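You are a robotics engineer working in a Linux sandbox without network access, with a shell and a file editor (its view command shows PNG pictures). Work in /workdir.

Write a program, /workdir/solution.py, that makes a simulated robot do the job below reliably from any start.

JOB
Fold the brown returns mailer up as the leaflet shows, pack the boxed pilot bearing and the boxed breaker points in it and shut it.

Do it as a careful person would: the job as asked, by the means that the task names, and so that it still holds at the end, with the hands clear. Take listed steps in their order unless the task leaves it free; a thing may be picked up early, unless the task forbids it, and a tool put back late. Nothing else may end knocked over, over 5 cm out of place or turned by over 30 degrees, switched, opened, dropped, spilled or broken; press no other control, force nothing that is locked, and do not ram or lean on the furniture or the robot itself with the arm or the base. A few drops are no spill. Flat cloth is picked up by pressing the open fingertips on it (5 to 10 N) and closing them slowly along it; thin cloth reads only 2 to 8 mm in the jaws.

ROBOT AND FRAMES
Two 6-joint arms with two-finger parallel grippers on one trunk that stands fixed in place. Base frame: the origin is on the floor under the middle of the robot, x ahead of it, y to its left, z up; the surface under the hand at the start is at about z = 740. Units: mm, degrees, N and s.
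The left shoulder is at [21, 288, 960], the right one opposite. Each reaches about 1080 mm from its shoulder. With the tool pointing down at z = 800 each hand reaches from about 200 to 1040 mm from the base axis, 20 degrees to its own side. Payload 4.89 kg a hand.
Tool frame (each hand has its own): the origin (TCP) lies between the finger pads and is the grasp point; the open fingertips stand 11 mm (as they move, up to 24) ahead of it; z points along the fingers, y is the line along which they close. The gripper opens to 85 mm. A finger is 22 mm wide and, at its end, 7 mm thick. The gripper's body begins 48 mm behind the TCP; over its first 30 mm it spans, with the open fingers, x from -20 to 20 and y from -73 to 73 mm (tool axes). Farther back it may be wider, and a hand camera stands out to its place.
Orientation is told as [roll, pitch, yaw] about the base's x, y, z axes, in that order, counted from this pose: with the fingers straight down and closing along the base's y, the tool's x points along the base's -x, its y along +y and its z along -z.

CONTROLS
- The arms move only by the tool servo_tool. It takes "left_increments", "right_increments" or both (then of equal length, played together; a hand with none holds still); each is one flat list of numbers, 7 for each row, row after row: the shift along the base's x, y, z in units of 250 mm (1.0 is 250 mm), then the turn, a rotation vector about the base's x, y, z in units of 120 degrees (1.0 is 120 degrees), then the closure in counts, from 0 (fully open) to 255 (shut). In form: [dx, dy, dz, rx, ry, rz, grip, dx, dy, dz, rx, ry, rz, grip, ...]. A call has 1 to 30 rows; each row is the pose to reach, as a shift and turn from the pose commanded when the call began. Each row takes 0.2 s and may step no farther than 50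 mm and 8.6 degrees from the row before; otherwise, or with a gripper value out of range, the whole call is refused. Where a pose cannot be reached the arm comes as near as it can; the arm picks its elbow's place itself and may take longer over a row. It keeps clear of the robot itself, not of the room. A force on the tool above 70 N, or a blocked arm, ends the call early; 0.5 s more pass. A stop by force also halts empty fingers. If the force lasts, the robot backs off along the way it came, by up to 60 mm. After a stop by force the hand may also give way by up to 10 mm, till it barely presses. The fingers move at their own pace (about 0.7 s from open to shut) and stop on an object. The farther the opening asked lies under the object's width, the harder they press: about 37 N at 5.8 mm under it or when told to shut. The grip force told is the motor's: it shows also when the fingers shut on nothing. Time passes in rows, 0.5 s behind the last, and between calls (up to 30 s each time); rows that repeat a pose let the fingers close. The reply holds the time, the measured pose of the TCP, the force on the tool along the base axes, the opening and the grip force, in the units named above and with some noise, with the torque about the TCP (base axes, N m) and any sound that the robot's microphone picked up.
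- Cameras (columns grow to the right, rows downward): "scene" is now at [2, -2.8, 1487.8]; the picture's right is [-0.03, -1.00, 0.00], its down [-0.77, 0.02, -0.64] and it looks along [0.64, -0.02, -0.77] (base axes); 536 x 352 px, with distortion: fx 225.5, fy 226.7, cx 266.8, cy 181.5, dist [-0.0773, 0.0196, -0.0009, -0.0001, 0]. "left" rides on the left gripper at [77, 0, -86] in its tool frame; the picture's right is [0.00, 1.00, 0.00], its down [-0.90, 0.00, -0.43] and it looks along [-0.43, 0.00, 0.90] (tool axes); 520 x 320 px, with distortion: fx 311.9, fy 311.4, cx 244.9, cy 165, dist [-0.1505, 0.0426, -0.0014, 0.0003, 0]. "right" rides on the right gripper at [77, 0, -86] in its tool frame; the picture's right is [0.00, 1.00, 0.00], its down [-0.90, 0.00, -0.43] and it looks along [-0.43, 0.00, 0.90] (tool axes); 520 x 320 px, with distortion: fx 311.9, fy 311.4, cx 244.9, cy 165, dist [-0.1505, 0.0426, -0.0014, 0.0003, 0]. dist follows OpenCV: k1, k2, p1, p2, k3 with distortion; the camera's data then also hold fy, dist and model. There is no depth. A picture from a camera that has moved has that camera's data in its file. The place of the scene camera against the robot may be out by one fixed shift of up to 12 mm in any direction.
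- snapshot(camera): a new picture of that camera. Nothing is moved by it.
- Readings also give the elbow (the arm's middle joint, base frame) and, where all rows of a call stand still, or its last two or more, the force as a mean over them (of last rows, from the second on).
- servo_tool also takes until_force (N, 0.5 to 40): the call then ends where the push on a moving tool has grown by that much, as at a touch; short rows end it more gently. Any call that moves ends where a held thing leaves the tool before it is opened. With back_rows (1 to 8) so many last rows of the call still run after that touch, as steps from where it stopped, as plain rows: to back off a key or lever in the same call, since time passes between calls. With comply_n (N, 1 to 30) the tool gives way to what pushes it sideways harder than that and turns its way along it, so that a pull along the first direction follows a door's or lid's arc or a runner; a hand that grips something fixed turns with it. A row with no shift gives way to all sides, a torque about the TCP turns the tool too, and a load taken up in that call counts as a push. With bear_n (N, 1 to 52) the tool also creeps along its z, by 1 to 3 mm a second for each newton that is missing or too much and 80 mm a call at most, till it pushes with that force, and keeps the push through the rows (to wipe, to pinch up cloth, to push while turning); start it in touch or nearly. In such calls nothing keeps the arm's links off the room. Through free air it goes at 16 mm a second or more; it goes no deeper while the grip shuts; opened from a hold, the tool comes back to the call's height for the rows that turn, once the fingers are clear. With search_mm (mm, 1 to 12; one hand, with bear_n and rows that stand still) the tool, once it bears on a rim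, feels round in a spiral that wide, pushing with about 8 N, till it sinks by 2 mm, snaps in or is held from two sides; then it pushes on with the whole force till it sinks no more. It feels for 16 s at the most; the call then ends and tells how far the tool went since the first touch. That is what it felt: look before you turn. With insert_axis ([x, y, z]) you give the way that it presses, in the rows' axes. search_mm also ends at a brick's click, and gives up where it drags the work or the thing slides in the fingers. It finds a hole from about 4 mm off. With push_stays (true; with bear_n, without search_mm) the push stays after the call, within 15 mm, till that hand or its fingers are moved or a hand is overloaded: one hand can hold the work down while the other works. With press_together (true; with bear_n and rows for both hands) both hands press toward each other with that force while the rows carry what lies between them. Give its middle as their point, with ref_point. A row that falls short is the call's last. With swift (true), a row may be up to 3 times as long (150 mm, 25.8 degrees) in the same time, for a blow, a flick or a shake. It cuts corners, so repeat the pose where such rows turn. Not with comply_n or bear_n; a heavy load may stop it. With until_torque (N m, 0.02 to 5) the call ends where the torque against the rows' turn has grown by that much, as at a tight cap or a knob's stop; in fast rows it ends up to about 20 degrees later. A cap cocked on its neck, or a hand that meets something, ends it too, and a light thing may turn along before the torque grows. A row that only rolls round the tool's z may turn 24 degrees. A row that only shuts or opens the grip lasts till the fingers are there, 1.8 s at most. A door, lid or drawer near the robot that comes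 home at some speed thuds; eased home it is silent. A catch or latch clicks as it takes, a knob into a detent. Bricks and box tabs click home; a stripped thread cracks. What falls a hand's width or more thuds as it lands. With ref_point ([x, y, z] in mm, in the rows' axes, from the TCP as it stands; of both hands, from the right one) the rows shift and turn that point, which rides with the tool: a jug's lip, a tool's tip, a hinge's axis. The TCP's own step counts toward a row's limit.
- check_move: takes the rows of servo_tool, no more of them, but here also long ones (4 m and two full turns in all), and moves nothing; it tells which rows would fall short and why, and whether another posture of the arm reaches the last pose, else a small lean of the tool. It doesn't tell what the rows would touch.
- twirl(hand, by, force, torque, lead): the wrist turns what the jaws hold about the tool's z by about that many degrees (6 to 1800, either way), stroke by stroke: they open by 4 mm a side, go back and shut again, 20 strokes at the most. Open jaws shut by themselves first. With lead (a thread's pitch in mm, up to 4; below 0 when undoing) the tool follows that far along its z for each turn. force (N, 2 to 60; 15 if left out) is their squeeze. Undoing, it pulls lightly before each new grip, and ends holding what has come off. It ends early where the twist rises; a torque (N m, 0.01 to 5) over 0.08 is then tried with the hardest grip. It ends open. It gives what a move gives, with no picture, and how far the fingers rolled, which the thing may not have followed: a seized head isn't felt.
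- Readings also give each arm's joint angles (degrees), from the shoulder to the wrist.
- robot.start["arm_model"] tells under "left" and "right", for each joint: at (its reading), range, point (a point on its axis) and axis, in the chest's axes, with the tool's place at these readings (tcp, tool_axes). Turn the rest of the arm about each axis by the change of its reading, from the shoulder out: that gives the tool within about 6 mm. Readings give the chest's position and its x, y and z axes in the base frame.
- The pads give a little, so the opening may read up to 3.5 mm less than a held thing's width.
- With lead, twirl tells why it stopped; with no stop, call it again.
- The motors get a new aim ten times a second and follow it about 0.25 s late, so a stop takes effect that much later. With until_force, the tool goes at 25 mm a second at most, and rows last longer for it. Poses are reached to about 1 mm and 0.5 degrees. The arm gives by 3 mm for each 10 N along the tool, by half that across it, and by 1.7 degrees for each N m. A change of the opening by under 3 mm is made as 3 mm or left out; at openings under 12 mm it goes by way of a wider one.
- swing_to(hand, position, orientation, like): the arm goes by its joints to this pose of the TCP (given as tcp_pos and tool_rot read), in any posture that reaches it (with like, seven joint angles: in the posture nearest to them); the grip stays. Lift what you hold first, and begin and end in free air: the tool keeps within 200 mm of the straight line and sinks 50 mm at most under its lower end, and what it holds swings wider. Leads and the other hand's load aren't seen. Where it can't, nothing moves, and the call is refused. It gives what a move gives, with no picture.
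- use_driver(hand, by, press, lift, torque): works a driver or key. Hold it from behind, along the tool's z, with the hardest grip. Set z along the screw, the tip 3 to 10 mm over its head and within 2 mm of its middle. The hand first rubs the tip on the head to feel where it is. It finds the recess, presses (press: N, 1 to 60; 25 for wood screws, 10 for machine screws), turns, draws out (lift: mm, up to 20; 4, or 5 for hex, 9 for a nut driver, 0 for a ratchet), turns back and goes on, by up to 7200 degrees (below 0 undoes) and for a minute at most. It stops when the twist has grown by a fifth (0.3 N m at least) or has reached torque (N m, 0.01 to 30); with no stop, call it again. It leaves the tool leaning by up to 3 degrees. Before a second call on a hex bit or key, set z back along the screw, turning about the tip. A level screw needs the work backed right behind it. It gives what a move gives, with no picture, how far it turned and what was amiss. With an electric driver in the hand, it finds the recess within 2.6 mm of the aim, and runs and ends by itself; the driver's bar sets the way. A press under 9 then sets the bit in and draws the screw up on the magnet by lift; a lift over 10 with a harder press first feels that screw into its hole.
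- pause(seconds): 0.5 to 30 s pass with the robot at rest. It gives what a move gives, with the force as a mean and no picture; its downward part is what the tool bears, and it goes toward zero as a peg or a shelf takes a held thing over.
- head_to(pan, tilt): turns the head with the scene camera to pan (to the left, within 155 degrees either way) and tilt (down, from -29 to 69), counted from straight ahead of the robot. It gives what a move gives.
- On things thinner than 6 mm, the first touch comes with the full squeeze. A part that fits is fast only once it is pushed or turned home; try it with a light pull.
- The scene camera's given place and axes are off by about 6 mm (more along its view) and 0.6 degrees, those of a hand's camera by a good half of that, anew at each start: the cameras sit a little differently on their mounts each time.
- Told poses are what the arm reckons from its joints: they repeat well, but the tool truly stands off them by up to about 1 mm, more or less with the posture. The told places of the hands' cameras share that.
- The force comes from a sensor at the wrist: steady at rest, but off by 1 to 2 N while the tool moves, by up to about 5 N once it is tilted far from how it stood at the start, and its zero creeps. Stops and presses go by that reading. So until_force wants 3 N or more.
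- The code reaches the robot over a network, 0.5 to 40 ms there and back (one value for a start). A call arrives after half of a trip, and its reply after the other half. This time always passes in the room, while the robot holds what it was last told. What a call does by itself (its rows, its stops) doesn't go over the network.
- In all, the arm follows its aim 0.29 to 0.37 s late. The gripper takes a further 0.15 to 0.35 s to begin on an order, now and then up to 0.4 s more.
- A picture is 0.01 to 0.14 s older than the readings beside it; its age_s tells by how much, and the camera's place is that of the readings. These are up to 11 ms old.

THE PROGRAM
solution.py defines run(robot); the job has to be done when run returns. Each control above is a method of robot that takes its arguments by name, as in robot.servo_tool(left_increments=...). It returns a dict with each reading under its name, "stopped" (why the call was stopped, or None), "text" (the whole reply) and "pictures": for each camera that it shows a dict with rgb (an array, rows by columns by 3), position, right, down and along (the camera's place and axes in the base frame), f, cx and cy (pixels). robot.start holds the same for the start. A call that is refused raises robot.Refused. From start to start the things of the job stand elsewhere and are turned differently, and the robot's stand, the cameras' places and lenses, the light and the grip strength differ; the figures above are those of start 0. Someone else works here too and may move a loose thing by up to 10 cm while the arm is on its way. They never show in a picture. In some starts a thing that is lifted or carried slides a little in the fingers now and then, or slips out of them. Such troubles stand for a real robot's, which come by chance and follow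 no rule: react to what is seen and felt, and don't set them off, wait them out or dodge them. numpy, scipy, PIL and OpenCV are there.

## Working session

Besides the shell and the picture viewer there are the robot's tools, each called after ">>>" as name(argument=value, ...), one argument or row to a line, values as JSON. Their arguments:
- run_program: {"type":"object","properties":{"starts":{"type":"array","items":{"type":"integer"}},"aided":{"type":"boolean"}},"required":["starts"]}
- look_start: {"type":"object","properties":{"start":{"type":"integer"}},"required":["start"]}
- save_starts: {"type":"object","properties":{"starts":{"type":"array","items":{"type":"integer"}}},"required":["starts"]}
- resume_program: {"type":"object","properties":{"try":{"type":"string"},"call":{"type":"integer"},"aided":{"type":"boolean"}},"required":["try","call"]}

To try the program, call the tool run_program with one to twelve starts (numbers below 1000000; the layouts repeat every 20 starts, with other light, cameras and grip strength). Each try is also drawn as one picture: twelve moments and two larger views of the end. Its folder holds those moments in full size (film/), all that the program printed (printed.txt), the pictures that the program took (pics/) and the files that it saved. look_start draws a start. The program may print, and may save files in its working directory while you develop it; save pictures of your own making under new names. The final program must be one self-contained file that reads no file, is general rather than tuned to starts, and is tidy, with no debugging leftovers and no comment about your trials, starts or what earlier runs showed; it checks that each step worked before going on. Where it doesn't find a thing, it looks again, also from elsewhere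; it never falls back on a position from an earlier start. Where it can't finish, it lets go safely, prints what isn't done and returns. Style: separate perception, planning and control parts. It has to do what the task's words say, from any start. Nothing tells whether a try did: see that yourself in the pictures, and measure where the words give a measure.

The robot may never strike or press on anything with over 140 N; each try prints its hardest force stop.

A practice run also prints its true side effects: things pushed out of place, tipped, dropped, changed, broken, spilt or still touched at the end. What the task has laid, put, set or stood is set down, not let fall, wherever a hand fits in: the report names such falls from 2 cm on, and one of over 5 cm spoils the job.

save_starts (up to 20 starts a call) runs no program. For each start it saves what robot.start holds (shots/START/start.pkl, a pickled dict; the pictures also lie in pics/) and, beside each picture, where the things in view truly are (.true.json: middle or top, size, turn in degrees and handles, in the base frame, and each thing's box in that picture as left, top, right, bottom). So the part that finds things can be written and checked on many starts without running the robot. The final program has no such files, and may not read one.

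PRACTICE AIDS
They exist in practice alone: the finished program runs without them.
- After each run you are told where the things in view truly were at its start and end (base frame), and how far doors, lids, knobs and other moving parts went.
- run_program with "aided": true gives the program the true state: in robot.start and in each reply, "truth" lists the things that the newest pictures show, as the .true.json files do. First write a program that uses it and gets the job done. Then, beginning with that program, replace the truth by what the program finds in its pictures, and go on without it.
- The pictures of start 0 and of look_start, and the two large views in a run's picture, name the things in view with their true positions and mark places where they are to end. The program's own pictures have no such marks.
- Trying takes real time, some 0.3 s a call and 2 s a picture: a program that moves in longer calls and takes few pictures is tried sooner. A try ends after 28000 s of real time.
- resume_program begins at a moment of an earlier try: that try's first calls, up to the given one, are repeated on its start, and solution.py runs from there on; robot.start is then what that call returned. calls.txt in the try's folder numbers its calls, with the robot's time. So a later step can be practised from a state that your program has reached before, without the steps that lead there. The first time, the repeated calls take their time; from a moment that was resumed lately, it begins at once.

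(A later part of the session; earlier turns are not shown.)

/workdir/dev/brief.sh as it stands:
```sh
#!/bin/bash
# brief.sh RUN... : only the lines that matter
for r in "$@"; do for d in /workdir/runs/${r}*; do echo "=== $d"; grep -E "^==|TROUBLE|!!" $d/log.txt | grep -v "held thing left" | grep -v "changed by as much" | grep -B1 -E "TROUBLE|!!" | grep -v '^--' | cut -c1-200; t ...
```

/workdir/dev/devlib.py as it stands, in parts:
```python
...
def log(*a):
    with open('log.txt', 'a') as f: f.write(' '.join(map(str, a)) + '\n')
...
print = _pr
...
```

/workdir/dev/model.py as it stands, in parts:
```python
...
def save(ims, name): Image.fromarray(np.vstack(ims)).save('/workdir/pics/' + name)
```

>>> run_program(
  starts=[172,173,174,175,176,177],
  aided=true,
)

```text
start 172: the program ran to its end; ended at 531 s after 322 calls; force stops 0; side effects: none; picture: runs/082_start172/film.png
truly, at the start (base frame, mm): brown returns mailer middle [690.0, -28.0, 741.0], turned -60.0 degrees; boxed pilot bearing middle [730.0, 228.0, 749.0], turned 158.0 degrees; brown returns mailer inside top [693.0, -26.0, 743.0], turned -60.0 degrees; boxed breaker points middle [724.0, -306.0, 749.0], turned 77.0 degrees; brown returns mailer left back ear middle [706.0, 105.0, 741.0], turned to 0.0 degrees (shut 90.0, open 0.0); brown returns mailer left lid wing middle [782.0, 140.0, 741.0], turned to 0.0 degrees (shut 90.0, open 0.0); brown returns mailer left inner wall middle [595.0, 135.0, 741.0], turned to -0.0 degrees (shut 90.0, open 0.0); brown returns mailer left wall top middle [612.0, 106.0, 741.0], turned to -0.0 degrees (shut 90.0, open 0.0); brown returns mailer left outer wall middle [630.0, 75.0, 741.0], turned to -0.0 degrees (shut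 90.0, open 0.0); brown returns mailer back wall middle [762.0, 13.0, 741.0], turned to -0.0 degrees (shut 90.0, open 0.0); brown returns mailer lid middle [832.0, 54.0, 741.0], turned to -0.0 degrees (shut 90.0, open 0.0); brown returns mailer right front ear middle [673.0, -162.0, 741.0], turned to -0.0 degrees (shut 90.0, open 0.0); brown returns mailer left front ear middle [565.0, 24.0, 741.0], turned to -0.0 degrees (shut 90.0, open 0.0); brown returns mailer tuck flap middle [899.0, 93.0, 741.0], turned to -0.0 degrees (shut 90.0, open 0.0); brown returns mailer front wall middle [618.0, -70.0, 741.0], turned to 0.0 degrees (shut 90.0, open 0.0); brown returns mailer right wall top middle [767.0, -163.0, 741.0], turned to -0.0 degrees (shut 90.0, open 0.0)
truly, at the end (base frame, mm): brown returns mailer left wall top middle [568.0, 92.0, 804.0], turned to 92.1 degrees (shut 90.0, open 0.0); brown returns mailer right wall top middle [571.0, -78.0, 804.0], turned to 92.5 degrees (shut 90.0, open 0.0); brown returns mailer left lid wing middle [570.0, 84.0, 779.0], turned to 90.4 degrees (shut 90.0, open 0.0); brown returns mailer left outer wall middle [568.0, 96.0, 773.0], turned to 89.6 degrees (shut 90.0, open 0.0); brown returns mailer left inner wall middle [568.0, 89.0, 774.0], turned to 87.3 degrees (shut 90.0, open 0.0); brown returns mailer right lid wing middle [572.0, -70.0, 779.0], turned to 89.0 degrees (shut 90.0, open 0.0); brown returns mailer right outer wall middle [571.0, -81.0, 773.0], turned to 89.6 degrees (shut 90.0, open 0.0); brown returns mailer right inner wall middle [571.0, -74.0, 774.0], turned to 86.8 degrees (shut 90.0, open 0.0); brown returns mailer lid middle [570.0, 7.0, 802.0], turned to 91.5 degrees (shut 90.0, open 0.0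); brown returns mailer back wall middle [620.0, 8.0, 773.0], turned to 91.1 degrees (shut 90.0, open 0.0); brown returns mailer front wall middle [518.0, 6.0, 773.0], turned to 89.3 degrees (shut 90.0, open 0.0)
truly, parts that move: brown returns mailer left back ear turns from 90 (shut) to 0 (open) degrees: 0 at the start, -49.7 to 160.3 on the way, 89.4 at the end; brown returns mailer left lid wing turns from 90 (shut) to 0 (open) degrees: 0 at the start, 0 to 169 on the way, 90.4 at the end; brown returns mailer left inner wall turns from 90 (shut) to 0 (open) degrees: -0 at the start, -0.1 to 109.4 on the way, 87.3 at the end; brown returns mailer left wall top turns from 90 (shut) to 0 (open) degrees: -0 at the start, -0 to 98.2 on the way, 92.1 at the end; brown returns mailer left outer wall turns from 90 (shut) to 0 (open) degrees: -0 at the start, -0 to 90.4 on the way, 89.6 at the end; brown returns mailer back wall turns from 90 (shut) to 0 (open) degrees: -0 at the start, -0.1 to 154.2 on the way, 91.1 at the end; brown returns mailer lid turns from 90 (shut) to 0 (open) degrees: -0 at the start, -33.1 to 91.5 on the way, 91.5 at the end; brown returns mailer right front ear turns from 90 (shut) to 0 (open) degrees: -0 at the start, -0 to 170.2 on the way, 89.5 at the end
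Could not raise the front wall: the front wall was missed
Could not pack the boxed breaker points: a move was cut short (out of reach)
The mailer is folded, packed and shut.

start 173: the program ran to its end; ended at 479 s after 279 calls; force stops 0; side effects: none; picture: runs/082_start173/film.png
truly, at the start (base frame, mm): brown returns mailer middle [524.0, -52.0, 741.0], turned -113.0 degrees; boxed pilot bearing middle [629.0, 281.0, 749.0], turned 53.0 degrees; brown returns mailer inside top [528.0, -54.0, 743.0], turned -113.0 degrees; boxed breaker points middle [570.0, -309.0, 749.0], turned -2.0 degrees; brown returns mailer right inner wall middle [451.0, -226.0, 741.0], turned to -0.0 degrees (shut 90.0, open 0.0); brown returns mailer right wall top middle [464.0, -195.0, 741.0], turned to -0.0 degrees (shut 90.0, open 0.0); brown returns mailer right back ear middle [558.0, -183.0, 741.0], turned to 0.0 degrees (shut 90.0, open 0.0); brown returns mailer right outer wall middle [477.0, -163.0, 741.0], turned to -0.0 degrees (shut 90.0, open 0.0); brown returns mailer left inner wall middle [597.0, 122.0, 741.0], turned to -0.0 degrees (shut 90.0, open 0.0); brown returns mailer right lid wing middle [637.0, -208.0, 741.0], turned to 0.0 degrees (shut 90.0, open 0.0); brown returns mailer right front ear middle [407.0, -120.0, 741.0], turned to -0.0 degrees (shut 90.0, open 0.0); brown returns mailer left wall top middle [584.0, 90.0, 741.0], turned to -0.0 degrees (shut 90.0, open 0.0); brown returns mailer back wall middle [601.0, -85.0, 741.0], turned to -0.0 degrees (shut 90.0, open 0.0); brown returns mailer left outer wall middle [570.0, 58.0, 741.0], turned to -0.0 degrees (shut 90.0, open 0.0); brown returns mailer left front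 ear middle [490.0, 78.0, 741.0], turned to -0.0 degrees (shut 90.0, open 0.0); brown returns mailer lid middle [676.0, -116.0, 741.0], turned to -0.0 degrees (shut 90.0, open 0.0)
truly, at the end (base frame, mm): brown returns mailer left wall top middle [567.0, 91.0, 804.0], turned to 92.2 degrees (shut 90.0, open 0.0); brown returns mailer right wall top middle [572.0, -79.0, 804.0], turned to 92.4 degrees (shut 90.0, open 0.0); brown returns mailer left lid wing middle [568.0, 83.0, 779.0], turned to 90.4 degrees (shut 90.0, open 0.0); brown returns mailer right lid wing middle [574.0, -71.0, 779.0], turned to 89.3 degrees (shut 90.0, open 0.0); brown returns mailer left outer wall middle [567.0, 95.0, 773.0], turned to 89.6 degrees (shut 90.0, open 0.0); brown returns mailer right outer wall middle [572.0, -82.0, 773.0], turned to 89.6 degrees (shut 90.0, open 0.0); brown returns mailer left inner wall middle [567.0, 88.0, 774.0], turned to 87.1 degrees (shut 90.0, open 0.0); brown returns mailer right inner wall middle [572.0, -75.0, 774.0], turned to 86.9 degrees (shut 90.0, open 0.0); brown returns mailer lid middle [570.0, 6.0, 802.0], turned to 91.5 degrees (shut 90.0, open 0.0); brown returns mailer back wall middle [620.0, 8.0, 773.0], turned to 91.1 degrees (shut 90.0, open 0.0); brown returns mailer front wall middle [518.0, 4.0, 773.0], turned to 89.2 degrees (shut 90.0, open 0.0); mailer leaflet middle [966.0, -1.0, 873.0], turned -101.0 degrees
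truly, parts that move: brown returns mailer right inner wall turns from 90 (shut) to 0 (open) degrees: -0 at the start, -0 to 102.1 on the way, 86.9 at the end; brown returns mailer right wall top turns from 90 (shut) to 0 (open) degrees: -0 at the start, -0 to 98.7 on the way, 92.4 at the end; brown returns mailer right back ear turns from 90 (shut) to 0 (open) degrees: 0 at the start, -51.2 to 161.6 on the way, 89.4 at the end; brown returns mailer right outer wall turns from 90 (shut) to 0 (open) degrees: -0 at the start, -0 to 90.4 on the way, 89.6 at the end; brown returns mailer left inner wall turns from 90 (shut) to 0 (open) degrees: -0 at the start, -0 to 109.7 on the way, 87.1 at the end; brown returns mailer right lid wing turns from 90 (shut) to 0 (open) degrees: 0 at the start, 0 to 167.1 on the way, 89.3 at the end; brown returns mailer right front ear turns from 90 (shut) to 0 (open) degrees: -0 at the start, -0 to 170.4 on the way, 89.4 at the end; brown returns mailer left wall top turns from 90 (shut) to 0 (open) degrees: -0 at the start, -0 to 98.2 on the way, 92.2 at the end
The mailer is folded, packed and shut.

start 174: the program ran to its end; ended at 529 s after 310 calls; force stops 0; side effects: none; picture: runs/082_start174/film.png
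truly, at the start (base frame, mm): brown returns mailer middle [492.0, 24.0, 741.0], turned -108.0 degrees; boxed pilot bearing middle [566.0, 336.0, 749.0], turned 123.0 degrees; brown returns mailer inside top [496.0, 23.0, 743.0], turned -108.0 degrees; boxed breaker points middle [625.0, -239.0, 749.0], turned -26.0 degrees; brown returns mailer right lid wing middle [616.0, -122.0, 741.0], turned to 0.0 degrees (shut 90.0, open 0.0); brown returns mailer left inner wall middle [551.0, 204.0, 741.0], turned to -0.0 degrees (shut 90.0, open 0.0); brown returns mailer left wall top middle [540.0, 171.0, 741.0], turned to -0.0 degrees (shut 90.0, open 0.0); brown returns mailer left outer wall middle [529.0, 138.0, 741.0], turned to -0.0 degrees (shut 90.0, open 0.0); brown returns mailer right back ear middle [536.0, -103.0, 741.0], turned to 0.0 degrees (shut 90.0, open 0.0); brown returns mailer left back ear middle [603.0, 101.0, 741.0], turned to 0.0 degrees (shut 90.0, open 0.0); brown returns mailer tuck flap middle [722.0, -51.0, 741.0], turned to -0.0 degrees (shut 90.0, open 0.0); brown returns mailer left front ear middle [448.0, 152.0, 741.0], turned to -0.0 degrees (shut 90.0, open 0.0); brown returns mailer lid middle [648.0, -27.0, 741.0], turned to -0.0 degrees (shut 90.0, open 0.0); brown returns mailer left lid wing middle [679.0, 68.0, 741.0], turned to 0.0 degrees (shut 90.0, open 0.0); brown returns mailer right inner wall middle [433.0, -155.0, 741.0], turned to -0.0 degrees (shut 90.0, open 0.0); brown returns mailer right wall top middle [443.0, -123.0, 741.0], turned to -0.0 degrees (shut 90.0, open 0.0)
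truly, at the end (base frame, mm): brown returns mailer left wall top middle [581.0, 86.0, 804.0], turned to 92.5 degrees (shut 90.0, open 0.0); brown returns mailer right wall top middle [570.0, -84.0, 804.0], turned to 92.3 degrees (shut 90.0, open 0.0); brown returns mailer left lid wing middle [582.0, 78.0, 779.0], turned to 89.0 degrees (shut 90.0, open 0.0); brown returns mailer left outer wall middle [581.0, 89.0, 773.0], turned to 89.6 degrees (shut 90.0, open 0.0); brown returns mailer left inner wall middle [581.0, 82.0, 774.0], turned to 86.9 degrees (shut 90.0, open 0.0); brown returns mailer right lid wing middle [572.0, -77.0, 779.0], turned to 89.2 degrees (shut 90.0, open 0.0); brown returns mailer right outer wall middle [570.0, -88.0, 773.0], turned to 89.6 degrees (shut 90.0, open 0.0); brown returns mailer right inner wall middle [570.0, -81.0, 774.0], turned to 87.0 degrees (shut 90.0, open 0.0); brown returns mailer lid middle [576.0, 1.0, 802.0], turned to 91.5 degrees (shut 90.0, open 0.0); brown returns mailer back wall middle [626.0, -3.0, 773.0], turned to 91.1 degrees (shut 90.0, open 0.0); brown returns mailer front wall middle [524.0, 4.0, 773.0], turned to 89.2 degrees (shut 90.0, open 0.0); mailer leaflet middle [964.0, 89.0, 873.0], turned -79.0 degrees
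truly, parts that move: brown returns mailer right lid wing turns from 90 (shut) to 0 (open) degrees: 0 at the start, 0 to 167 on the way, 89.2 at the end; brown returns mailer left inner wall turns from 90 (shut) to 0 (open) degrees: -0 at the start, -0 to 108.2 on the way, 86.9 at the end; brown returns mailer left wall top turns from 90 (shut) to 0 (open) degrees: -0 at the start, -0 to 98.9 on the way, 92.5 at the end; brown returns mailer left outer wall turns from 90 (shut) to 0 (open) degrees: -0 at the start, -0 to 90.4 on the way, 89.6 at the end; brown returns mailer right back ear turns from 90 (shut) to 0 (open) degrees: 0 at the start, -51.2 to 159.4 on the way, 89.4 at the end; brown returns mailer left back ear turns from 90 (shut) to 0 (open) degrees: 0 at the start, -49.7 to 167.3 on the way, 89.4 at the end; brown returns mailer tuck flap turns from 90 (shut) to 0 (open) degrees: -0 at the start, -0.2 to 114.7 on the way, 88.1 at the end; brown returns mailer left front ear turns from 90 (shut) to 0 (open) degrees: -0 at the start, -0 to 166.8 on the way, 89.4 at the end
Could not raise the front wall: the front wall was missed
The mailer is folded, packed and shut.

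start 175: the program ran to its end; ended at 436 s after 257 calls; force stops 0; side effects: none; picture: runs/082_start175/film.png
truly, at the start (base frame, mm): brown returns mailer middle [577.0, -28.0, 741.0], turned -81.0 degrees; boxed pilot bearing middle [700.0, 332.0, 749.0], turned 51.0 degrees; brown returns mailer inside top [581.0, -28.0, 743.0], turned -81.0 degrees; boxed breaker points middle [668.0, -335.0, 749.0], turned 153.0 degrees; brown returns mailer right inner wall middle [608.0, -215.0, 741.0], turned to -0.0 degrees (shut 90.0, open 0.0); brown returns mailer right wall top middle [602.0, -181.0, 741.0], turned to -0.0 degrees (shut 90.0, open 0.0); brown returns mailer left inner wall middle [546.0, 158.0, 741.0], turned to -0.0 degrees (shut 90.0, open 0.0); brown returns mailer left wall top middle [551.0, 124.0, 741.0], turned to -0.0 degrees (shut 90.0, open 0.0); brown returns mailer left back ear middle [640.0, 91.0, 741.0], turned to 0.0 degrees (shut 90.0, open 0.0); brown returns mailer left outer wall middle [557.0, 90.0, 741.0], turned to -0.0 degrees (shut 90.0, open 0.0); brown returns mailer right outer wall middle [596.0, -147.0, 741.0], turned to -0.0 degrees (shut 90.0, open 0.0); brown returns mailer right back ear middle [675.0, -121.0, 741.0], turned to 0.0 degrees (shut 90.0, open 0.0); brown returns mailer left lid wing middle [722.0, 97.0, 741.0], turned to 0.0 degrees (shut 90.0, open 0.0); brown returns mailer left front ear middle [479.0, 64.0, 741.0], turned to -0.0 degrees (shut 90.0, open 0.0); brown returns mailer right front ear middle [514.0, -148.0, 741.0], turned to -0.0 degrees (shut 90.0, open 0.0); brown returns mailer right lid wing middle [755.0, -100.0, 741.0], turned to 0.0 degrees (shut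 90.0, open 0.0)
truly, at the end (base frame, mm): brown returns mailer left wall top middle [575.0, 88.0, 804.0], turned to 92.3 degrees (shut 90.0, open 0.0); brown returns mailer right wall top middle [571.0, -83.0, 804.0], turned to 92.2 degrees (shut 90.0, open 0.0); brown returns mailer left lid wing middle [576.0, 79.0, 779.0], turned to 90.2 degrees (shut 90.0, open 0.0); brown returns mailer left outer wall middle [575.0, 91.0, 773.0], turned to 89.6 degrees (shut 90.0, open 0.0); brown returns mailer right lid wing middle [573.0, -75.0, 779.0], turned to 89.4 degrees (shut 90.0, open 0.0); brown returns mailer left inner wall middle [574.0, 84.0, 774.0], turned to 87.0 degrees (shut 90.0, open 0.0); brown returns mailer right outer wall middle [571.0, -86.0, 773.0], turned to 89.6 degrees (shut 90.0, open 0.0); brown returns mailer right inner wall middle [571.0, -79.0, 774.0], turned to 87.1 degrees (shut 90.0, open 0.0); brown returns mailer lid middle [573.0, 3.0, 802.0], turned to 91.5 degrees (shut 90.0, open 0.0); brown returns mailer back wall middle [624.0, 1.0, 773.0], turned to 91.1 degrees (shut 90.0, open 0.0); brown returns mailer front wall middle [521.0, 4.0, 773.0], turned to 89.3 degrees (shut 90.0, open 0.0)
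truly, parts that move: brown returns mailer right inner wall turns from 90 (shut) to 0 (open) degrees: -0 at the start, -0.4 to 109 on the way, 87.1 at the end; brown returns mailer right wall top turns from 90 (shut) to 0 (open) degrees: -0 at the start, -0 to 98.7 on the way, 92.2 at the end; brown returns mailer left inner wall turns from 90 (shut) to 0 (open) degrees: -0 at the start, -0.1 to 109.2 on the way, 87 at the end; brown returns mailer left wall top turns from 90 (shut) to 0 (open) degrees: -0 at the start, -0 to 98.3 on the way, 92.3 at the end; brown returns mailer left back ear turns from 90 (shut) to 0 (open) degrees: 0 at the start, -49.8 to 164.4 on the way, 89.5 at the end; brown returns mailer left outer wall turns from 90 (shut) to 0 (open) degrees: -0 at the start, -0 to 90.4 on the way, 89.6 at the end; brown returns mailer right outer wall turns from 90 (shut) to 0 (open) degrees: -0 at the start, -0.1 to 90.4 on the way, 89.6 at the end; brown returns mailer right back ear turns from 90 (shut) to 0 (open) degrees: 0 at the start, -51.8 to 160.3 on the way, 89.4 at the end
The mailer is folded, packed and shut.

start 176: the program ran to its end; ended at 446 s after 268 calls; force stops 0; side effects: none; picture: runs/082_start176/film.png
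truly, at the start (base frame, mm): brown returns mailer middle [495.0, 93.0, 741.0], turned -110.0 degrees; boxed pilot bearing middle [621.0, 462.0, 749.0], turned 70.0 degrees; brown returns mailer inside top [499.0, 92.0, 743.0], turned -110.0 degrees; boxed breaker points middle [625.0, -217.0, 749.0], turned -151.0 degrees; brown returns mailer right back ear middle [535.0, -36.0, 741.0], turned to 0.0 degrees (shut 90.0, open 0.0); brown returns mailer right lid wing middle [616.0, -57.0, 741.0], turned to 0.0 degrees (shut 90.0, open 0.0); brown returns mailer right inner wall middle [431.0, -85.0, 741.0], turned to -0.0 degrees (shut 90.0, open 0.0); brown returns mailer right wall top middle [442.0, -53.0, 741.0], turned to -0.0 degrees (shut 90.0, open 0.0); brown returns mailer right outer wall middle [454.0, -20.0, 741.0], turned to -0.0 degrees (shut 90.0, open 0.0); brown returns mailer left inner wall middle [559.0, 271.0, 741.0], turned to -0.0 degrees (shut 90.0, open 0.0); brown returns mailer back wall middle [573.0, 65.0, 741.0], turned to -0.0 degrees (shut 90.0, open 0.0); brown returns mailer lid middle [650.0, 37.0, 741.0], turned to -0.0 degrees (shut 90.0, open 0.0); brown returns mailer left wall top middle [547.0, 239.0, 741.0], turned to -0.0 degrees (shut 90.0, open 0.0); brown returns mailer right front ear middle [382.0, 19.0, 741.0], turned to -0.0 degrees (shut 90.0, open 0.0); brown returns mailer tuck flap middle [723.0, 11.0, 741.0], turned to -0.0 degrees (shut 90.0, open 0.0); brown returns mailer left outer wall middle [535.0, 206.0, 741.0], turned to -0.0 degrees (shut 90.0, open 0.0)
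truly, at the end (base frame, mm): brown returns mailer left wall top middle [571.0, 88.0, 804.0], turned to 92.4 degrees (shut 90.0, open 0.0); brown returns mailer right wall top middle [571.0, -83.0, 804.0], turned to 91.7 degrees (shut 90.0, open 0.0); brown returns mailer left lid wing middle [572.0, 79.0, 779.0], turned to 90.2 degrees (shut 90.0, open 0.0); brown returns mailer left outer wall middle [571.0, 91.0, 773.0], turned to 89.6 degrees (shut 90.0, open 0.0); brown returns mailer right lid wing middle [573.0, -75.0, 779.0], turned to 89.2 degrees (shut 90.0, open 0.0); brown returns mailer left inner wall middle [571.0, 84.0, 774.0], turned to 86.9 degrees (shut 90.0, open 0.0); brown returns mailer right outer wall middle [571.0, -86.0, 773.0], turned to 89.6 degrees (shut 90.0, open 0.0); brown returns mailer right inner wall middle [571.0, -79.0, 774.0], turned to 87.6 degrees (shut 90.0, open 0.0); brown returns mailer lid middle [571.0, 2.0, 802.0], turned to 91.5 degrees (shut 90.0, open 0.0); brown returns mailer back wall middle [622.0, 3.0, 773.0], turned to 91.1 degrees (shut 90.0, open 0.0); brown returns mailer front wall middle [519.0, 2.0, 773.0], turned to 89.3 degrees (shut 90.0, open 0.0); mailer leaflet middle [972.0, 115.0, 873.0], turned -100.0 degrees
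truly, parts that move: brown returns mailer right back ear turns from 90 (shut) to 0 (open) degrees: 0 at the start, -52.4 to 161 on the way, 89.4 at the end; brown returns mailer right lid wing turns from 90 (shut) to 0 (open) degrees: 0 at the start, 0 to 167.2 on the way, 89.2 at the end; brown returns mailer right inner wall turns from 90 (shut) to 0 (open) degrees: -0 at the start, -0.4 to 110 on the way, 87.6 at the end; brown returns mailer right wall top turns from 90 (shut) to 0 (open) degrees: -0 at the start, -0 to 98.4 on the way, 91.7 at the end; brown returns mailer right outer wall turns from 90 (shut) to 0 (open) degrees: -0 at the start, -0 to 90.4 on the way, 89.6 at the end; brown returns mailer left inner wall turns from 90 (shut) to 0 (open) degrees: -0 at the start, -0 to 109.1 on the way, 86.9 at the end; brown returns mailer back wall turns from 90 (shut) to 0 (open) degrees: -0 at the start, -0 to 154.5 on the way, 91.1 at the end; brown returns mailer lid turns from 90 (shut) to 0 (open) degrees: -0 at the start, -31.3 to 91.5 on the way, 91.5 at the end
The mailer is folded, packed and shut.

start 177: the program ran to its end; ended at 484 s after 269 calls; force stops 0; side effects: none; picture: runs/082_start177/film.png
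truly, at the start (base frame, mm): brown returns mailer middle [659.0, -85.0, 741.0], turned -87.0 degrees; boxed pilot bearing middle [654.0, 281.0, 749.0], turned 104.0 degrees; brown returns mailer inside top [663.0, -85.0, 743.0], turned -87.0 degrees; boxed breaker points middle [731.0, -444.0, 749.0], turned 55.0 degrees; brown returns mailer left inner wall middle [650.0, 103.0, 741.0], turned to -0.0 degrees (shut 90.0, open 0.0); brown returns mailer left front ear middle [572.0, 18.0, 741.0], turned to -0.0 degrees (shut 90.0, open 0.0); brown returns mailer left wall top middle [651.0, 69.0, 741.0], turned to -0.0 degrees (shut 90.0, open 0.0); brown returns mailer right inner wall middle [668.0, -274.0, 741.0], turned to -0.0 degrees (shut 90.0, open 0.0); brown returns mailer left outer wall middle [653.0, 35.0, 741.0], turned to -0.0 degrees (shut 90.0, open 0.0); brown returns mailer right wall top middle [666.0, -240.0, 741.0], turned to -0.0 degrees (shut 90.0, open 0.0); brown returns mailer right front ear middle [583.0, -197.0, 741.0], turned to -0.0 degrees (shut 90.0, open 0.0); brown returns mailer right outer wall middle [665.0, -205.0, 741.0], turned to -0.0 degrees (shut 90.0, open 0.0); brown returns mailer left back ear middle [735.0, 26.0, 741.0], turned to 0.0 degrees (shut 90.0, open 0.0); brown returns mailer front wall middle [576.0, -89.0, 741.0], turned to 0.0 degrees (shut 90.0, open 0.0); brown returns mailer right back ear middle [746.0, -189.0, 741.0], turned to 0.0 degrees (shut 90.0, open 0.0); brown returns mailer back wall middle [742.0, -81.0, 741.0], turned to -0.0 degrees (shut 90.0, open 0.0)
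truly, at the end (base frame, mm): brown returns mailer left wall top middle [575.0, 85.0, 804.0], turned to 92.1 degrees (shut 90.0, open 0.0); brown returns mailer right wall top middle [572.0, -85.0, 804.0], turned to 91.3 degrees (shut 90.0, open 0.0); brown returns mailer left lid wing middle [577.0, 76.0, 779.0], turned to 91.1 degrees (shut 90.0, open 0.0); brown returns mailer right lid wing middle [574.0, -76.0, 779.0], turned to 93.1 degrees (shut 90.0, open 0.0); brown returns mailer left outer wall middle [576.0, 88.0, 773.0], turned to 89.6 degrees (shut 90.0, open 0.0); brown returns mailer right outer wall middle [572.0, -89.0, 773.0], turned to 89.6 degrees (shut 90.0, open 0.0); brown returns mailer left inner wall middle [575.0, 81.0, 774.0], turned to 87.2 degrees (shut 90.0, open 0.0); brown returns mailer right inner wall middle [572.0, -81.0, 774.0], turned to 88.0 degrees (shut 90.0, open 0.0); brown returns mailer lid middle [574.0, 0.0, 802.0], turned to 91.5 degrees (shut 90.0, open 0.0); brown returns mailer back wall middle [625.0, -1.0, 773.0], turned to 91.2 degrees (shut 90.0, open 0.0); brown returns mailer front wall middle [522.0, 1.0, 773.0], turned to 89.2 degrees (shut 90.0, open 0.0); mailer leaflet middle [1058.0, -106.0, 873.0], turned -81.0 degrees
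truly, parts that move: brown returns mailer left inner wall turns from 90 (shut) to 0 (open) degrees: -0 at the start, -0 to 109.2 on the way, 87.2 at the end; brown returns mailer left front ear turns from 90 (shut) to 0 (open) degrees: -0 at the start, -0 to 169.2 on the way, 89.4 at the end; brown returns mailer left wall top turns from 90 (shut) to 0 (open) degrees: -0 at the start, -0 to 98.2 on the way, 92.1 at the end; brown returns mailer right inner wall turns from 90 (shut) to 0 (open) degrees: -0 at the start, -0 to 109.5 on the way, 88 at the end; brown returns mailer left outer wall turns from 90 (shut) to 0 (open) degrees: -0 at the start, -0 to 90.4 on the way, 89.6 at the end; brown returns mailer right wall top turns from 90 (shut) to 0 (open) degrees: -0 at the start, -0 to 98.1 on the way, 91.3 at the end; brown returns mailer right front ear turns from 90 (shut) to 0 (open) degrees: -0 at the start, -0 to 168 on the way, 89.4 at the end; brown returns mailer right outer wall turns from 90 (shut) to 0 (open) degrees: -0 at the start, -0 to 90.4 on the way, 89.6 at the end
The mailer is folded, packed and shut.
```

```bash
cd /workdir && dev/brief.sh 082; for s in 172 174; do sed -n '/== 2/,/== 3/p' runs/082_start$s/log.txt | grep -v share | cut -c1-170 | tail -22; done; sed -n '/== 8/,/== 10/p' runs/082_start172/log.txt | grep -v share | cut -c1-250; for s in 173 174 175 176 177; do sed -n '/== 8/,/== 10/p' runs/082_start$s/log.txt | grep -E "down|slid|(blue|yellow) by (left|right) 5[5-9]. -?[0-9]{1,2} " | cut -c1-150; done
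```

```text
=== /workdir/runs/082_start172
== 2 raise the front wall (call 20)
  TROUBLE the front wall was missed t66 L[-1,1,30] w86.0 R[-1,0,1] w0.0 | 618 -6 741 y5 t0
== 9 pack the boxed breaker points (call 221)
  !! time_s: 383.1
  TROUBLE a move was cut short (out of reach) t383 L[1,0,1] w84.7 R[0,0,0] w85.3 | 568 2 741 y1 t0
PRINT The mailer is folded, packed and shut.
=== /workdir/runs/082_start173
PRINT The mailer is folded, packed and shut.
=== /workdir/runs/082_start174
== 2 raise the front wall (call 32)
  TROUBLE the front wall was missed t85 L[-1,2,31] w86.1 R[1,-1,0] w0.0 | 561 1 741 y-2 t0
PRINT The mailer is folded, packed and shut.
=== /workdir/runs/082_start175
PRINT The mailer is folded, packed and shut.
=== /workdir/runs/082_start176
PRINT The mailer is folded, packed and shut.
=== /workdir/runs/082_start177
PRINT The mailer is folded, packed and shut.
  pressed   t31 L[-2,0,10] w0.0 R[-1,-1,7] w0.0 | 690 -28 741 y30 t0
  seen3 t0 690 -29 y30.2 err -0.3 -1.0 +0.2
  dragged   t39 L[-4,-1,10] w0.0 R[4,-1,6] w0.0 | 614 -7 741 y4 t0
  seen4 t0 614 -8 y4.2 err -0.2 -0.6 +0.2
  seen5 t0 614 -7 y4.3 err -0.2 +0.1 +0.3
  bite 2.7  t50 L[-2,0,30] w86.0 R[-10,-2,1] w62.6 | 616 -6 741 y5 t0
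  bite 0.8  t52 L[-1,1,30] w86.0 R[-12,-4,1] w62.6 | 616 -6 741 y5 t0
  bite 0.2  t53 L[-1,0,29] w86.0 R[-12,-4,2] w62.9 | 617 -6 741 y5 t0
  lifted    t58 L[-1,1,30] w86.0 R[-1,-1,2] w60.9 front=4 | 618 -6 741 y5 t0
PRINT Could not raise the front wall: the front wall was missed
  TROUBLE the front wall was missed t66 L[-1,1,30] w86.0 R[-1,0,1] w0.0 | 618 -6 741 y5 t0
  seen6 t0 616 -4 y5.0 err -0.1 -0.2 +0.0 front=5/4
  seen7 t0 617 -4 y4.8 err +0.6 -0.1 -0.2 front=4/4
      scan {'front': 0} 183
  seen8 t0 617 -3 y5.0 err +0.7 +0.7 +0.0 front=3/4
  bite 4.3  t90 L[-2,1,30] w86.0 R[-10,-2,1] w61.9 | 618 -3 741 y5 t0
  bite 2.9  t91 L[0,2,29] w86.0 R[-12,-4,1] w62.6 | 621 -3 741 y6 t0
  bite 2.8  t92 L[0,2,28] w86.4 R[-12,-4,1] w62.6 | 623 -2 741 y6 t0
  lifted    t98 L[16,-1,27] w86.4 R[-18,-3,1] w63.2 front=68 | 624 -2 741 y6 t0
  holding   t108 L[1,1,28] w86.4 R[3,0,5] w3.7 front=45 | 624 -2 741 y6 t0
  !! stopped in row 3 (left hand): the held thing left the tool; the commanded pose is now the measured one
== 3 raise the back wall (call 82)
  pressed   t50 L[-2,1,9] w0.0 R[-2,-1,7] w0.0 | 492 24 741 y-18 t0
  seen3 t0 493 23 y-19.2 err +1.2 -1.1 -1.2
  dragged   t56 L[-5,2,11] w0.0 R[-3,2,9] w0.0 | 556 0 741 y-2 t0
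  seen4 t0 557 0 y-3.4 err +1.2 +0.1 -1.4
  seen5 t0 555 -1 y-3.2 err -0.7 -1.0 -1.2
  bite 2.7  t67 L[-2,2,32] w86.1 R[-10,-2,1] w62.1 | 557 1 741 y-2 t0
  bite 0.6  t69 L[-2,2,31] w86.1 R[-12,-2,2] w62.4 | 558 1 741 y-2 t0
  bite 0.8  t70 L[-2,2,31] w86.1 R[-12,-2,2] w62.4 | 558 1 741 y-2 t0
  lifted    t76 L[-1,2,31] w86.1 R[1,0,2] w60.3 | 560 1 741 y-2 t0
PRINT Could not raise the front wall: the front wall was missed
  TROUBLE the front wall was missed t85 L[-1,2,31] w86.1 R[1,-1,0] w0.0 | 561 1 741 y-2 t0
  seen6 t0 560 2 y-2.8 err +1.1 -0.9 -0.8 front=1/0
  seen7 t0 561 3 y-2.7 err +1.7 -0.4 -0.7 front=0/0
      scan {'front': 0} -29
      scan {'front': 0} -30
  seen8 t0 559 2 y-2.5 err -0.3 -1.2 -0.5 front=-0/0
  bite 3.5  t109 L[-4,1,33] w86.1 R[-10,-2,2] w62.1 | 560 3 741 y-2 t0
  bite 1.0  t110 L[-1,1,32] w86.1 R[-12,-1,2] w62.4 | 562 3 741 y-1 t0
  bite 0.9  t112 L[-1,2,32] w86.1 R[-12,-1,2] w62.4 | 562 3 741 y-1 t0
  lifted    t117 L[7,-1,30] w86.1 R[-12,-1,2] w62.4 front=70 | 564 3 741 y-1 t0
  holding   t126 L[-1,0,32] w86.1 R[5,-1,3] w3.3 front=46 | 564 3 741 y-1 t0
== 3 raise the back wall (call 94)
== 8 pack the boxed pilot bearing (call 194)
  seen17 t0 567 2 y1.2 err -0.4 -0.4 +0.2 lid=-0/0
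  blue by scene 730 304 y65  err -0.6 -0.6 -3
  blue by left 730 304 y-22  err -1.2 -0.6 -0
  blue by left 730 304 y-22  err -1.0 -0.5 +0
  picked    t354 L[0,0,1] w52.0 R[0,0,0] w85.3 | 567 2 741 y1 t0
  seen18 t0 567 2 y1.0 err -0.0 -0.3 -0.0 lid=-0/0
  down      t364 L[0,-1,0] w52.0 R[0,0,0] w85.3 | 568 2 742 y1 t0
  seen19 t0 567 2 y1.0 err -0.8 +0.0 +0.0 lid=-1/-1
  blue by left 568 -28 y92  err -0.7 -0.9 +1
== 9 pack the boxed breaker points (call 221)
  seen20 t0 567 2 y0.9 err -0.6 -0.1 -0.1 lid=-1/-1
  yellow by scene 772 253 y24  err +47.8 +559.4 -53
  yellow by scene 953 253 y67  err +228.8 +559.2 -10
  !! time_s: 383.1
left_tcp_pos: [911.2, 253.9, 1028.2]
left_tool_rot: [-0.2, -0.1, 57.6]
left_wrist_force: [0.7, -0.2, 0.8]
left_torque: [0.02, 0.1, 0.01]
left_grip_width: 84.7
left_grip_force: 0.0
left_joint angles: [2.1, 66.5, 0.0, 2.4, 69.2, 90.0, 59.8]
left_elbow: [449.0, 398.2, 1129.2]
left hand out of reach, approached as far as the arm can: row 5 (row 5: joint 3 at its end (1 is at the shoulder); short by 12.0 mm and 2.0 degrees)
right_tcp_pos: [482.7, -152.9, 1017.0]
right_tool_rot: [-0.2, -16.6, 56.0]
right_wrist_force: [-0.2, 0.2, 0.0]
right_torque: [-0.04, -0.03, 0.02]
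right_grip_width: 85.3
right_grip_force: 0.0
right_joint angles: [10.9, -5.6, 0.0, 118.9, 125.3, 78.5, -43.9]
right_elbow: [18.1, -421.2, 1382.9]
left joints allow a turn about the tool's z of: [230.0, -110.0]
chest position: [0.2, 0.0, 959.9]
chest axes: [[1.0, 0.0, 0.0], [0.0, 1.0, 0.0], [0.0, 0.0, 1.0]]
head pan,
PRINT Could not pack the boxed breaker points: a move was cut short (out of reach)
  TROUBLE a move was cut short (out of reach) t383 L[1,0,1] w84.7 R[0,0,0] w85.3 | 568 2 741 y1 t0
  seen21 t0 567 2 y0.9 err -0.7 -0.3 -0.1 lid=-1/-1
  seen22 t0 567 2 y0.9 err -0.7 -0.5 -0.1 lid=-1/-1
  seen23 t0 567 2 y1.0 err -0.7 +0.1 +0.0 lid=-1/-1
  yellow by scene 950 256 y72  err +225.8 +561.7 -5
  yellow by scene 736 -297 y40  err +11.6 +8.8 -37
  yellow by right 724 -307 y77  err -0.2 -1.4 +0
  yellow by right 724 -307 y78  err +0.3 -1.3 +1
  picked    t402 L[1,0,1] w84.7 R[0,0,0] w36.0 | 568 2 741 y1 t0
  seen24 t0 567 2 y1.1 err -1.1 +0.0 +0.1 lid=-1/-1
  !! stopped in row 8 (right hand): the force on the tool changed by as much as was asked; the commanded pose now lies on the row's line, as far along as the tool got
  down      t413 L[1,0,0] w84.7 R[0,1,0] w36.0 | 568 2 741 y1 t0
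  seen25 t0 569 2 y0.9 err +0.7 -0.2 -0.1 lid=-1/-0
  yellow by right 567 42 y1  err +0.9 +0.4 -0
== 10 fold the right wing in (call 265)
  down      t332 L[0,1,0] w52.0 R[-1,0,1] w85.1 | 569 2 742 y1 t0
  blue by left 571 -26 y92  err -1.0 +0.6 +1
  down      t363 L[0,0,1] w85.1 R[0,1,1] w36.1 | 569 2 741 y1 t0
  yellow by right 566 45 y0  err -0.6 +2.3 -1
  down      t378 L[0,-1,1] w51.9 R[0,0,-1] w85.2 | 572 -2 741 y-1 t0
  blue by left 572 -34 y-3  err +2.3 -2.0 +0
  down      t409 L[0,0,0] w85.2 R[-1,-1,-1] w36.0 | 573 -2 742 y-2 t0
  yellow by right 577 35 y-3  err +0.0 -0.5 -2
  down      t289 L[-1,1,0] w52.1 R[-1,0,-2] w85.3 | 570 -1 742 y0 t0
  blue by left 570 -32 y89  err +2.2 +0.3 +0
  down      t321 L[0,0,0] w84.8 R[-1,0,0] w35.9 | 571 -1 741 y-1 t0
  yellow by right 571 39 y-1  err -0.7 -0.2 -1
  down      t306 L[-1,3,0] w52.1 R[0,-1,0] w85.0 | 569 -1 741 y0 t0
  blue by left 567 -33 y-2  err -0.7 -2.1 -1
  down      t335 L[-1,3,1] w85.0 R[0,-1,1] w36.0 | 569 0 741 y0 t0
  down      t327 L[-2,1,1] w52.0 R[-1,-1,0] w85.2 | 571 -1 742 y0 t1
  blue by left 571 -31 y0  err +1.4 -0.4 +1
  down      t360 L[-1,-1,0] w84.8 R[-1,-2,1] w36.0 | 571 -1 742 y-1 t0
  yellow by right 575 39 y-1  err +1.7 -0.3 -1
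```

```bash
cd /workdir && ls runs/082_start172/pics/*.png | tail -32 | xargs -n1 basename | tr '\n' ' '; python3 - <<'E'
import glob,re
for f in sorted(glob.glob('/workdir/runs/0[678]*_start*/log.txt')):
    L=open(f).read().split('== 3')[0].split('\n')
    for i,l in enumerate(L):
        if l.startswith('  lifted'):
            b=L[i-1]; s=[x for x in L[:i] if x.startswith('  seen')][-1]
            ok=re.search(r'front=(\d+)',l); ok=int(ok.group(1)) if ok else 0
            print(f.split('/')[3][4:], 'OK  ' if ok>40 else 'SLIP', re.search(r'R\[.*?\] w\S+',b).group(0), re.search(r'R\[.*?\]',l).group(0), s.split('err')[1][:16], ok)
E
```

```text
250_scene.png 251_left.png 254_scene.png 255_left.png 256_right.png 257_scene.png 259_left.png 261_scene.png 265_scene.png 266_left.png 267_right.png 269_scene.png 270_left.png 271_right.png 273_scene.png 274_left.png 276_scene.png 278_right.png 280_right.png 284_scene.png 285_left.png 294_scene.png 295_right.png 307_scene.png 308_left.png 309_right.png 319_scene.png 320_left.png 321_right.png 354_scene.png 355_left.png 356_right.png start117 SLIP R[-3,0,5] w61.5 R[1,-1,-1]  -0.3 +0.4 +0.0 0
start117 OK   R[-12,-1,0] w62.8 R[-17,-4,5]  -0.8 -0.0 +0.1  68
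start118 OK   R[-11,-3,2] w62.9 R[-13,-5,2]  +0.6 +1.3 +0.2 69
start119 OK   R[-13,0,4] w63.9 R[-10,1,3]  +1.5 +0.4 -0.4 70
start120 OK   R[-12,-1,2] w62.0 R[-13,-3,-2]  +0.2 +0.3 +0.3 69
start129 OK   R[-13,-1,3] w62.1 R[-12,-1,0]  +0.0 -0.5 -0.1 70
start130 OK   R[-11,0,3] w62.1 R[-9,0,1]  +0.3 -1.4 -0.2 70
start140 OK   R[-12,-2,3] w62.4 R[-12,0,-2]  -0.2 -0.5 +0.4 69
start141 OK   R[-10,-2,2] w61.6 R[-10,0,-1]  -0.9 -1.5 +0.0 69
start142 OK   R[-12,-1,2] w63.2 R[-13,2,1]  +1.3 +1.1 +0.3 69
start143 SLIP R[-11,-2,2] w61.6 R[0,0,-2]  -2.0 -1.6 -0.5 0
start143 OK   R[-13,-4,2] w62.4 R[-15,0,-4]  -1.8 -1.5 -0.2  69
start144 OK   R[-12,-1,2] w62.4 R[-8,-4,0]  -0.6 -0.5 -0.0 70
start145 OK   R[-11,0,2] w61.9 R[-9,0,-3]  -0.3 -1.1 -0.0 70
start146 OK   R[-12,-2,2] w62.3 R[-14,-2,0]  +0.3 +1.1 +0.4 69
start147 OK   R[-11,-2,0] w63.4 R[-14,-3,0]  +0.2 +0.8 +0.4 69
start148 OK   R[-11,0,1] w62.0 R[-13,0,-2]  +1.0 -0.8 +0.2 69
start149 OK   R[-12,0,2] w62.4 R[-11,3,-1]  +0.4 -1.9 -0.4 70
start150 OK   R[-12,-3,4] w61.6 R[-16,-2,0]  +1.6 +1.1 -0.0 68
start151 OK   R[-11,-4,1] w61.9 R[-11,-1,5]  -0.0 -0.9 -0.7 70
start152 OK   R[-11,-3,2] w62.8 R[-11,-1,0]  -0.8 -1.2 -0.3 70
start153 SLIP R[-11,0,3] w62.8 R[0,-1,0]  +0.8 -0.6 -0.0 0
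start153 OK   R[-11,-3,3] w62.4 R[-17,-2,0]  +0.8 -0.2 -0.5  67
start154 OK   R[-11,-2,2] w61.9 R[-11,2,0]  -0.8 +0.3 -0.6 69
start155 OK   R[-13,-3,3] w62.4 R[-12,-1,0]  +1.2 -0.9 -0.2 69
start156 OK   R[-12,-2,1] w62.8 R[-13,-2,-4]  +0.4 -0.3 -0.1 68
start157 OK   R[-11,-3,3] w62.1 R[-20,-3,11]  -1.0 +1.2 -0.3 68
start158 OK   R[-12,-5,4] w62.3 R[-11,1,-2]  -1.1 -0.0 -0.7 70
start159 OK   R[-11,-2,1] w62.1 R[-10,-4,-1]  -0.8 -1.2 -0.1 70
start160 OK   R[-13,-2,3] w63.2 R[-16,-2,0]  -0.4 +0.7 -0.1 69
start161 OK   R[-14,-5,1] w63.6 R[-13,0,-3]  -0.2 -1.1 -0.9 70
start162 OK   R[-13,-1,3] w62.3 R[-17,0,-1]  +0.2 -0.8 +0.5 68
start163 OK   R[-12,-3,2] w62.4 R[-16,-2,0]  -0.3 -0.4 +0.3 69
start200 OK   R[-13,-1,2] w62.8 R[-13,-3,-2]  -0.1 +0.1 +0.6 68
start11 OK   R[-12,-4,1] w62.9 R[-15,-3,0]  +0.1 -0.1 -0.1 69
start200 OK   R[-13,0,2] w63.2 R[-12,-4,0]  -0.3 +0.4 -0.2 69
start172 SLIP R[-12,-4,2] w62.9 R[-1,-1,2]  -0.2 +0.1 +0.3 4
start172 OK   R[-12,-4,1] w62.6 R[-18,-3,1]  +0.7 +0.7 +0.0  68
start173 OK   R[-14,-2,5] w62.3 R[-17,0,2]  +0.6 +0.8 +0.8 69
start174 SLIP R[-12,-2,2] w62.4 R[1,0,2]  -0.7 -1.0 -1.2 0
start174 OK   R[-12,-1,2] w62.4 R[-12,-1,2]  -0.3 -1.2 -0.5  70
start175 OK   R[-11,-1,2] w61.5 R[-13,-4,-3]  -0.4 -0.4 -0.1 69
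start176 OK   R[-12,-1,3] w62.6 R[-13,-1,6]  -0.3 -1.3 -0.5 70
start177 OK   R[-12,-3,2] w62.4 R[-16,-4,-5]  -0.4 -0.8 -0.6 68
```

```bash
cd /workdir && python3 - <<'E'
from PIL import Image
d='/workdir/runs/082_start172/pics/'
names=['257_scene','261_scene','273_scene','276_scene']
W=Image.new('RGB',(1340,880))
for i,n in enumerate(names): W.paste(Image.open(d+n+'.png').crop((70,20,470,283)).resize((670,440),Image.LANCZOS),((i%2)*670,(i//2)*440))
W.save('/tmp/m.png')
E
cat dev/parts.py
```

```text
# regression of the part finder on the saved starts
import sys; sys.path.insert(0,'/workdir/dev')
from show import *
import json,glob,os
b_see.log=lambda *a:None
class R: pass
n=0
for i in sorted(map(int,os.listdir('/workdir/shots'))):
    st=pickle.load(open('/workdir/shots/%d/start.pkl'%i,'rb')); r=R(); r.start=st; E=Eyes(r,None); TT={}
    for c in CAMERAS:
        t=json.load(open('/workdir/shots/%d/pics/000_%s.true.json'%(i,c))); TT[c]={x['name']:x for x in (t if isinstance(t,list) else t.get('things',t))}
    t=TT['scene']['brown returns mailer']; t=Mailer(Frame.flat(*t['centre'][:2],TABLE,t['yaw']+90)); out=''
    for c in CAMERAS:
        P=Picture(c,st['pictures'][c],E.mounts).sort(E.table_tint)
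        if c!='scene': P.hide_fingers(Pose(vec(*st[c+'_tcp_pos']),Rotation.from_euler('xyz',st[c+'_tool_rot'],degrees=True).as_matrix()@TOOL_DOWN,85))
        m=locate_mailer(t,[P],shift=36,swing=6) or t
        if c=='scene': tb=map_table(P,m)
        P.keep_to(tb)
        for part in PARTS:
            b=find_part(part,P,m); q=TT[c].get(part.name); n+=1
            if q and not b: 
                px=P.project(vec(*q['centre']))
                if 25<px[0]<P.kind.shape[1]-25 and 25<px[1]<P.kind.shape[0]-25 and not sample(P.hidden,px[None])[0]: out+=' %s:%s MISSED at %s'%(c,part.colour,px.round())
            if b:
                q=TT['scene'].get(part.name) or q; e=np.linalg.norm(b.frame.origin[:2]-(q['centre'][:2] if q else 0))
                if e>(25 if c=='scene' else 9) or b.size!=part.stances[0] or (c!='scene' and abs(wrap(b.frame.yaw-q['yaw'],90 if part is BEARING else 180))>6): out+=' %s:%s off %.0f %s'%(c,part.colour,e,b.size)
    if out: print(i,out)
print(n)
```

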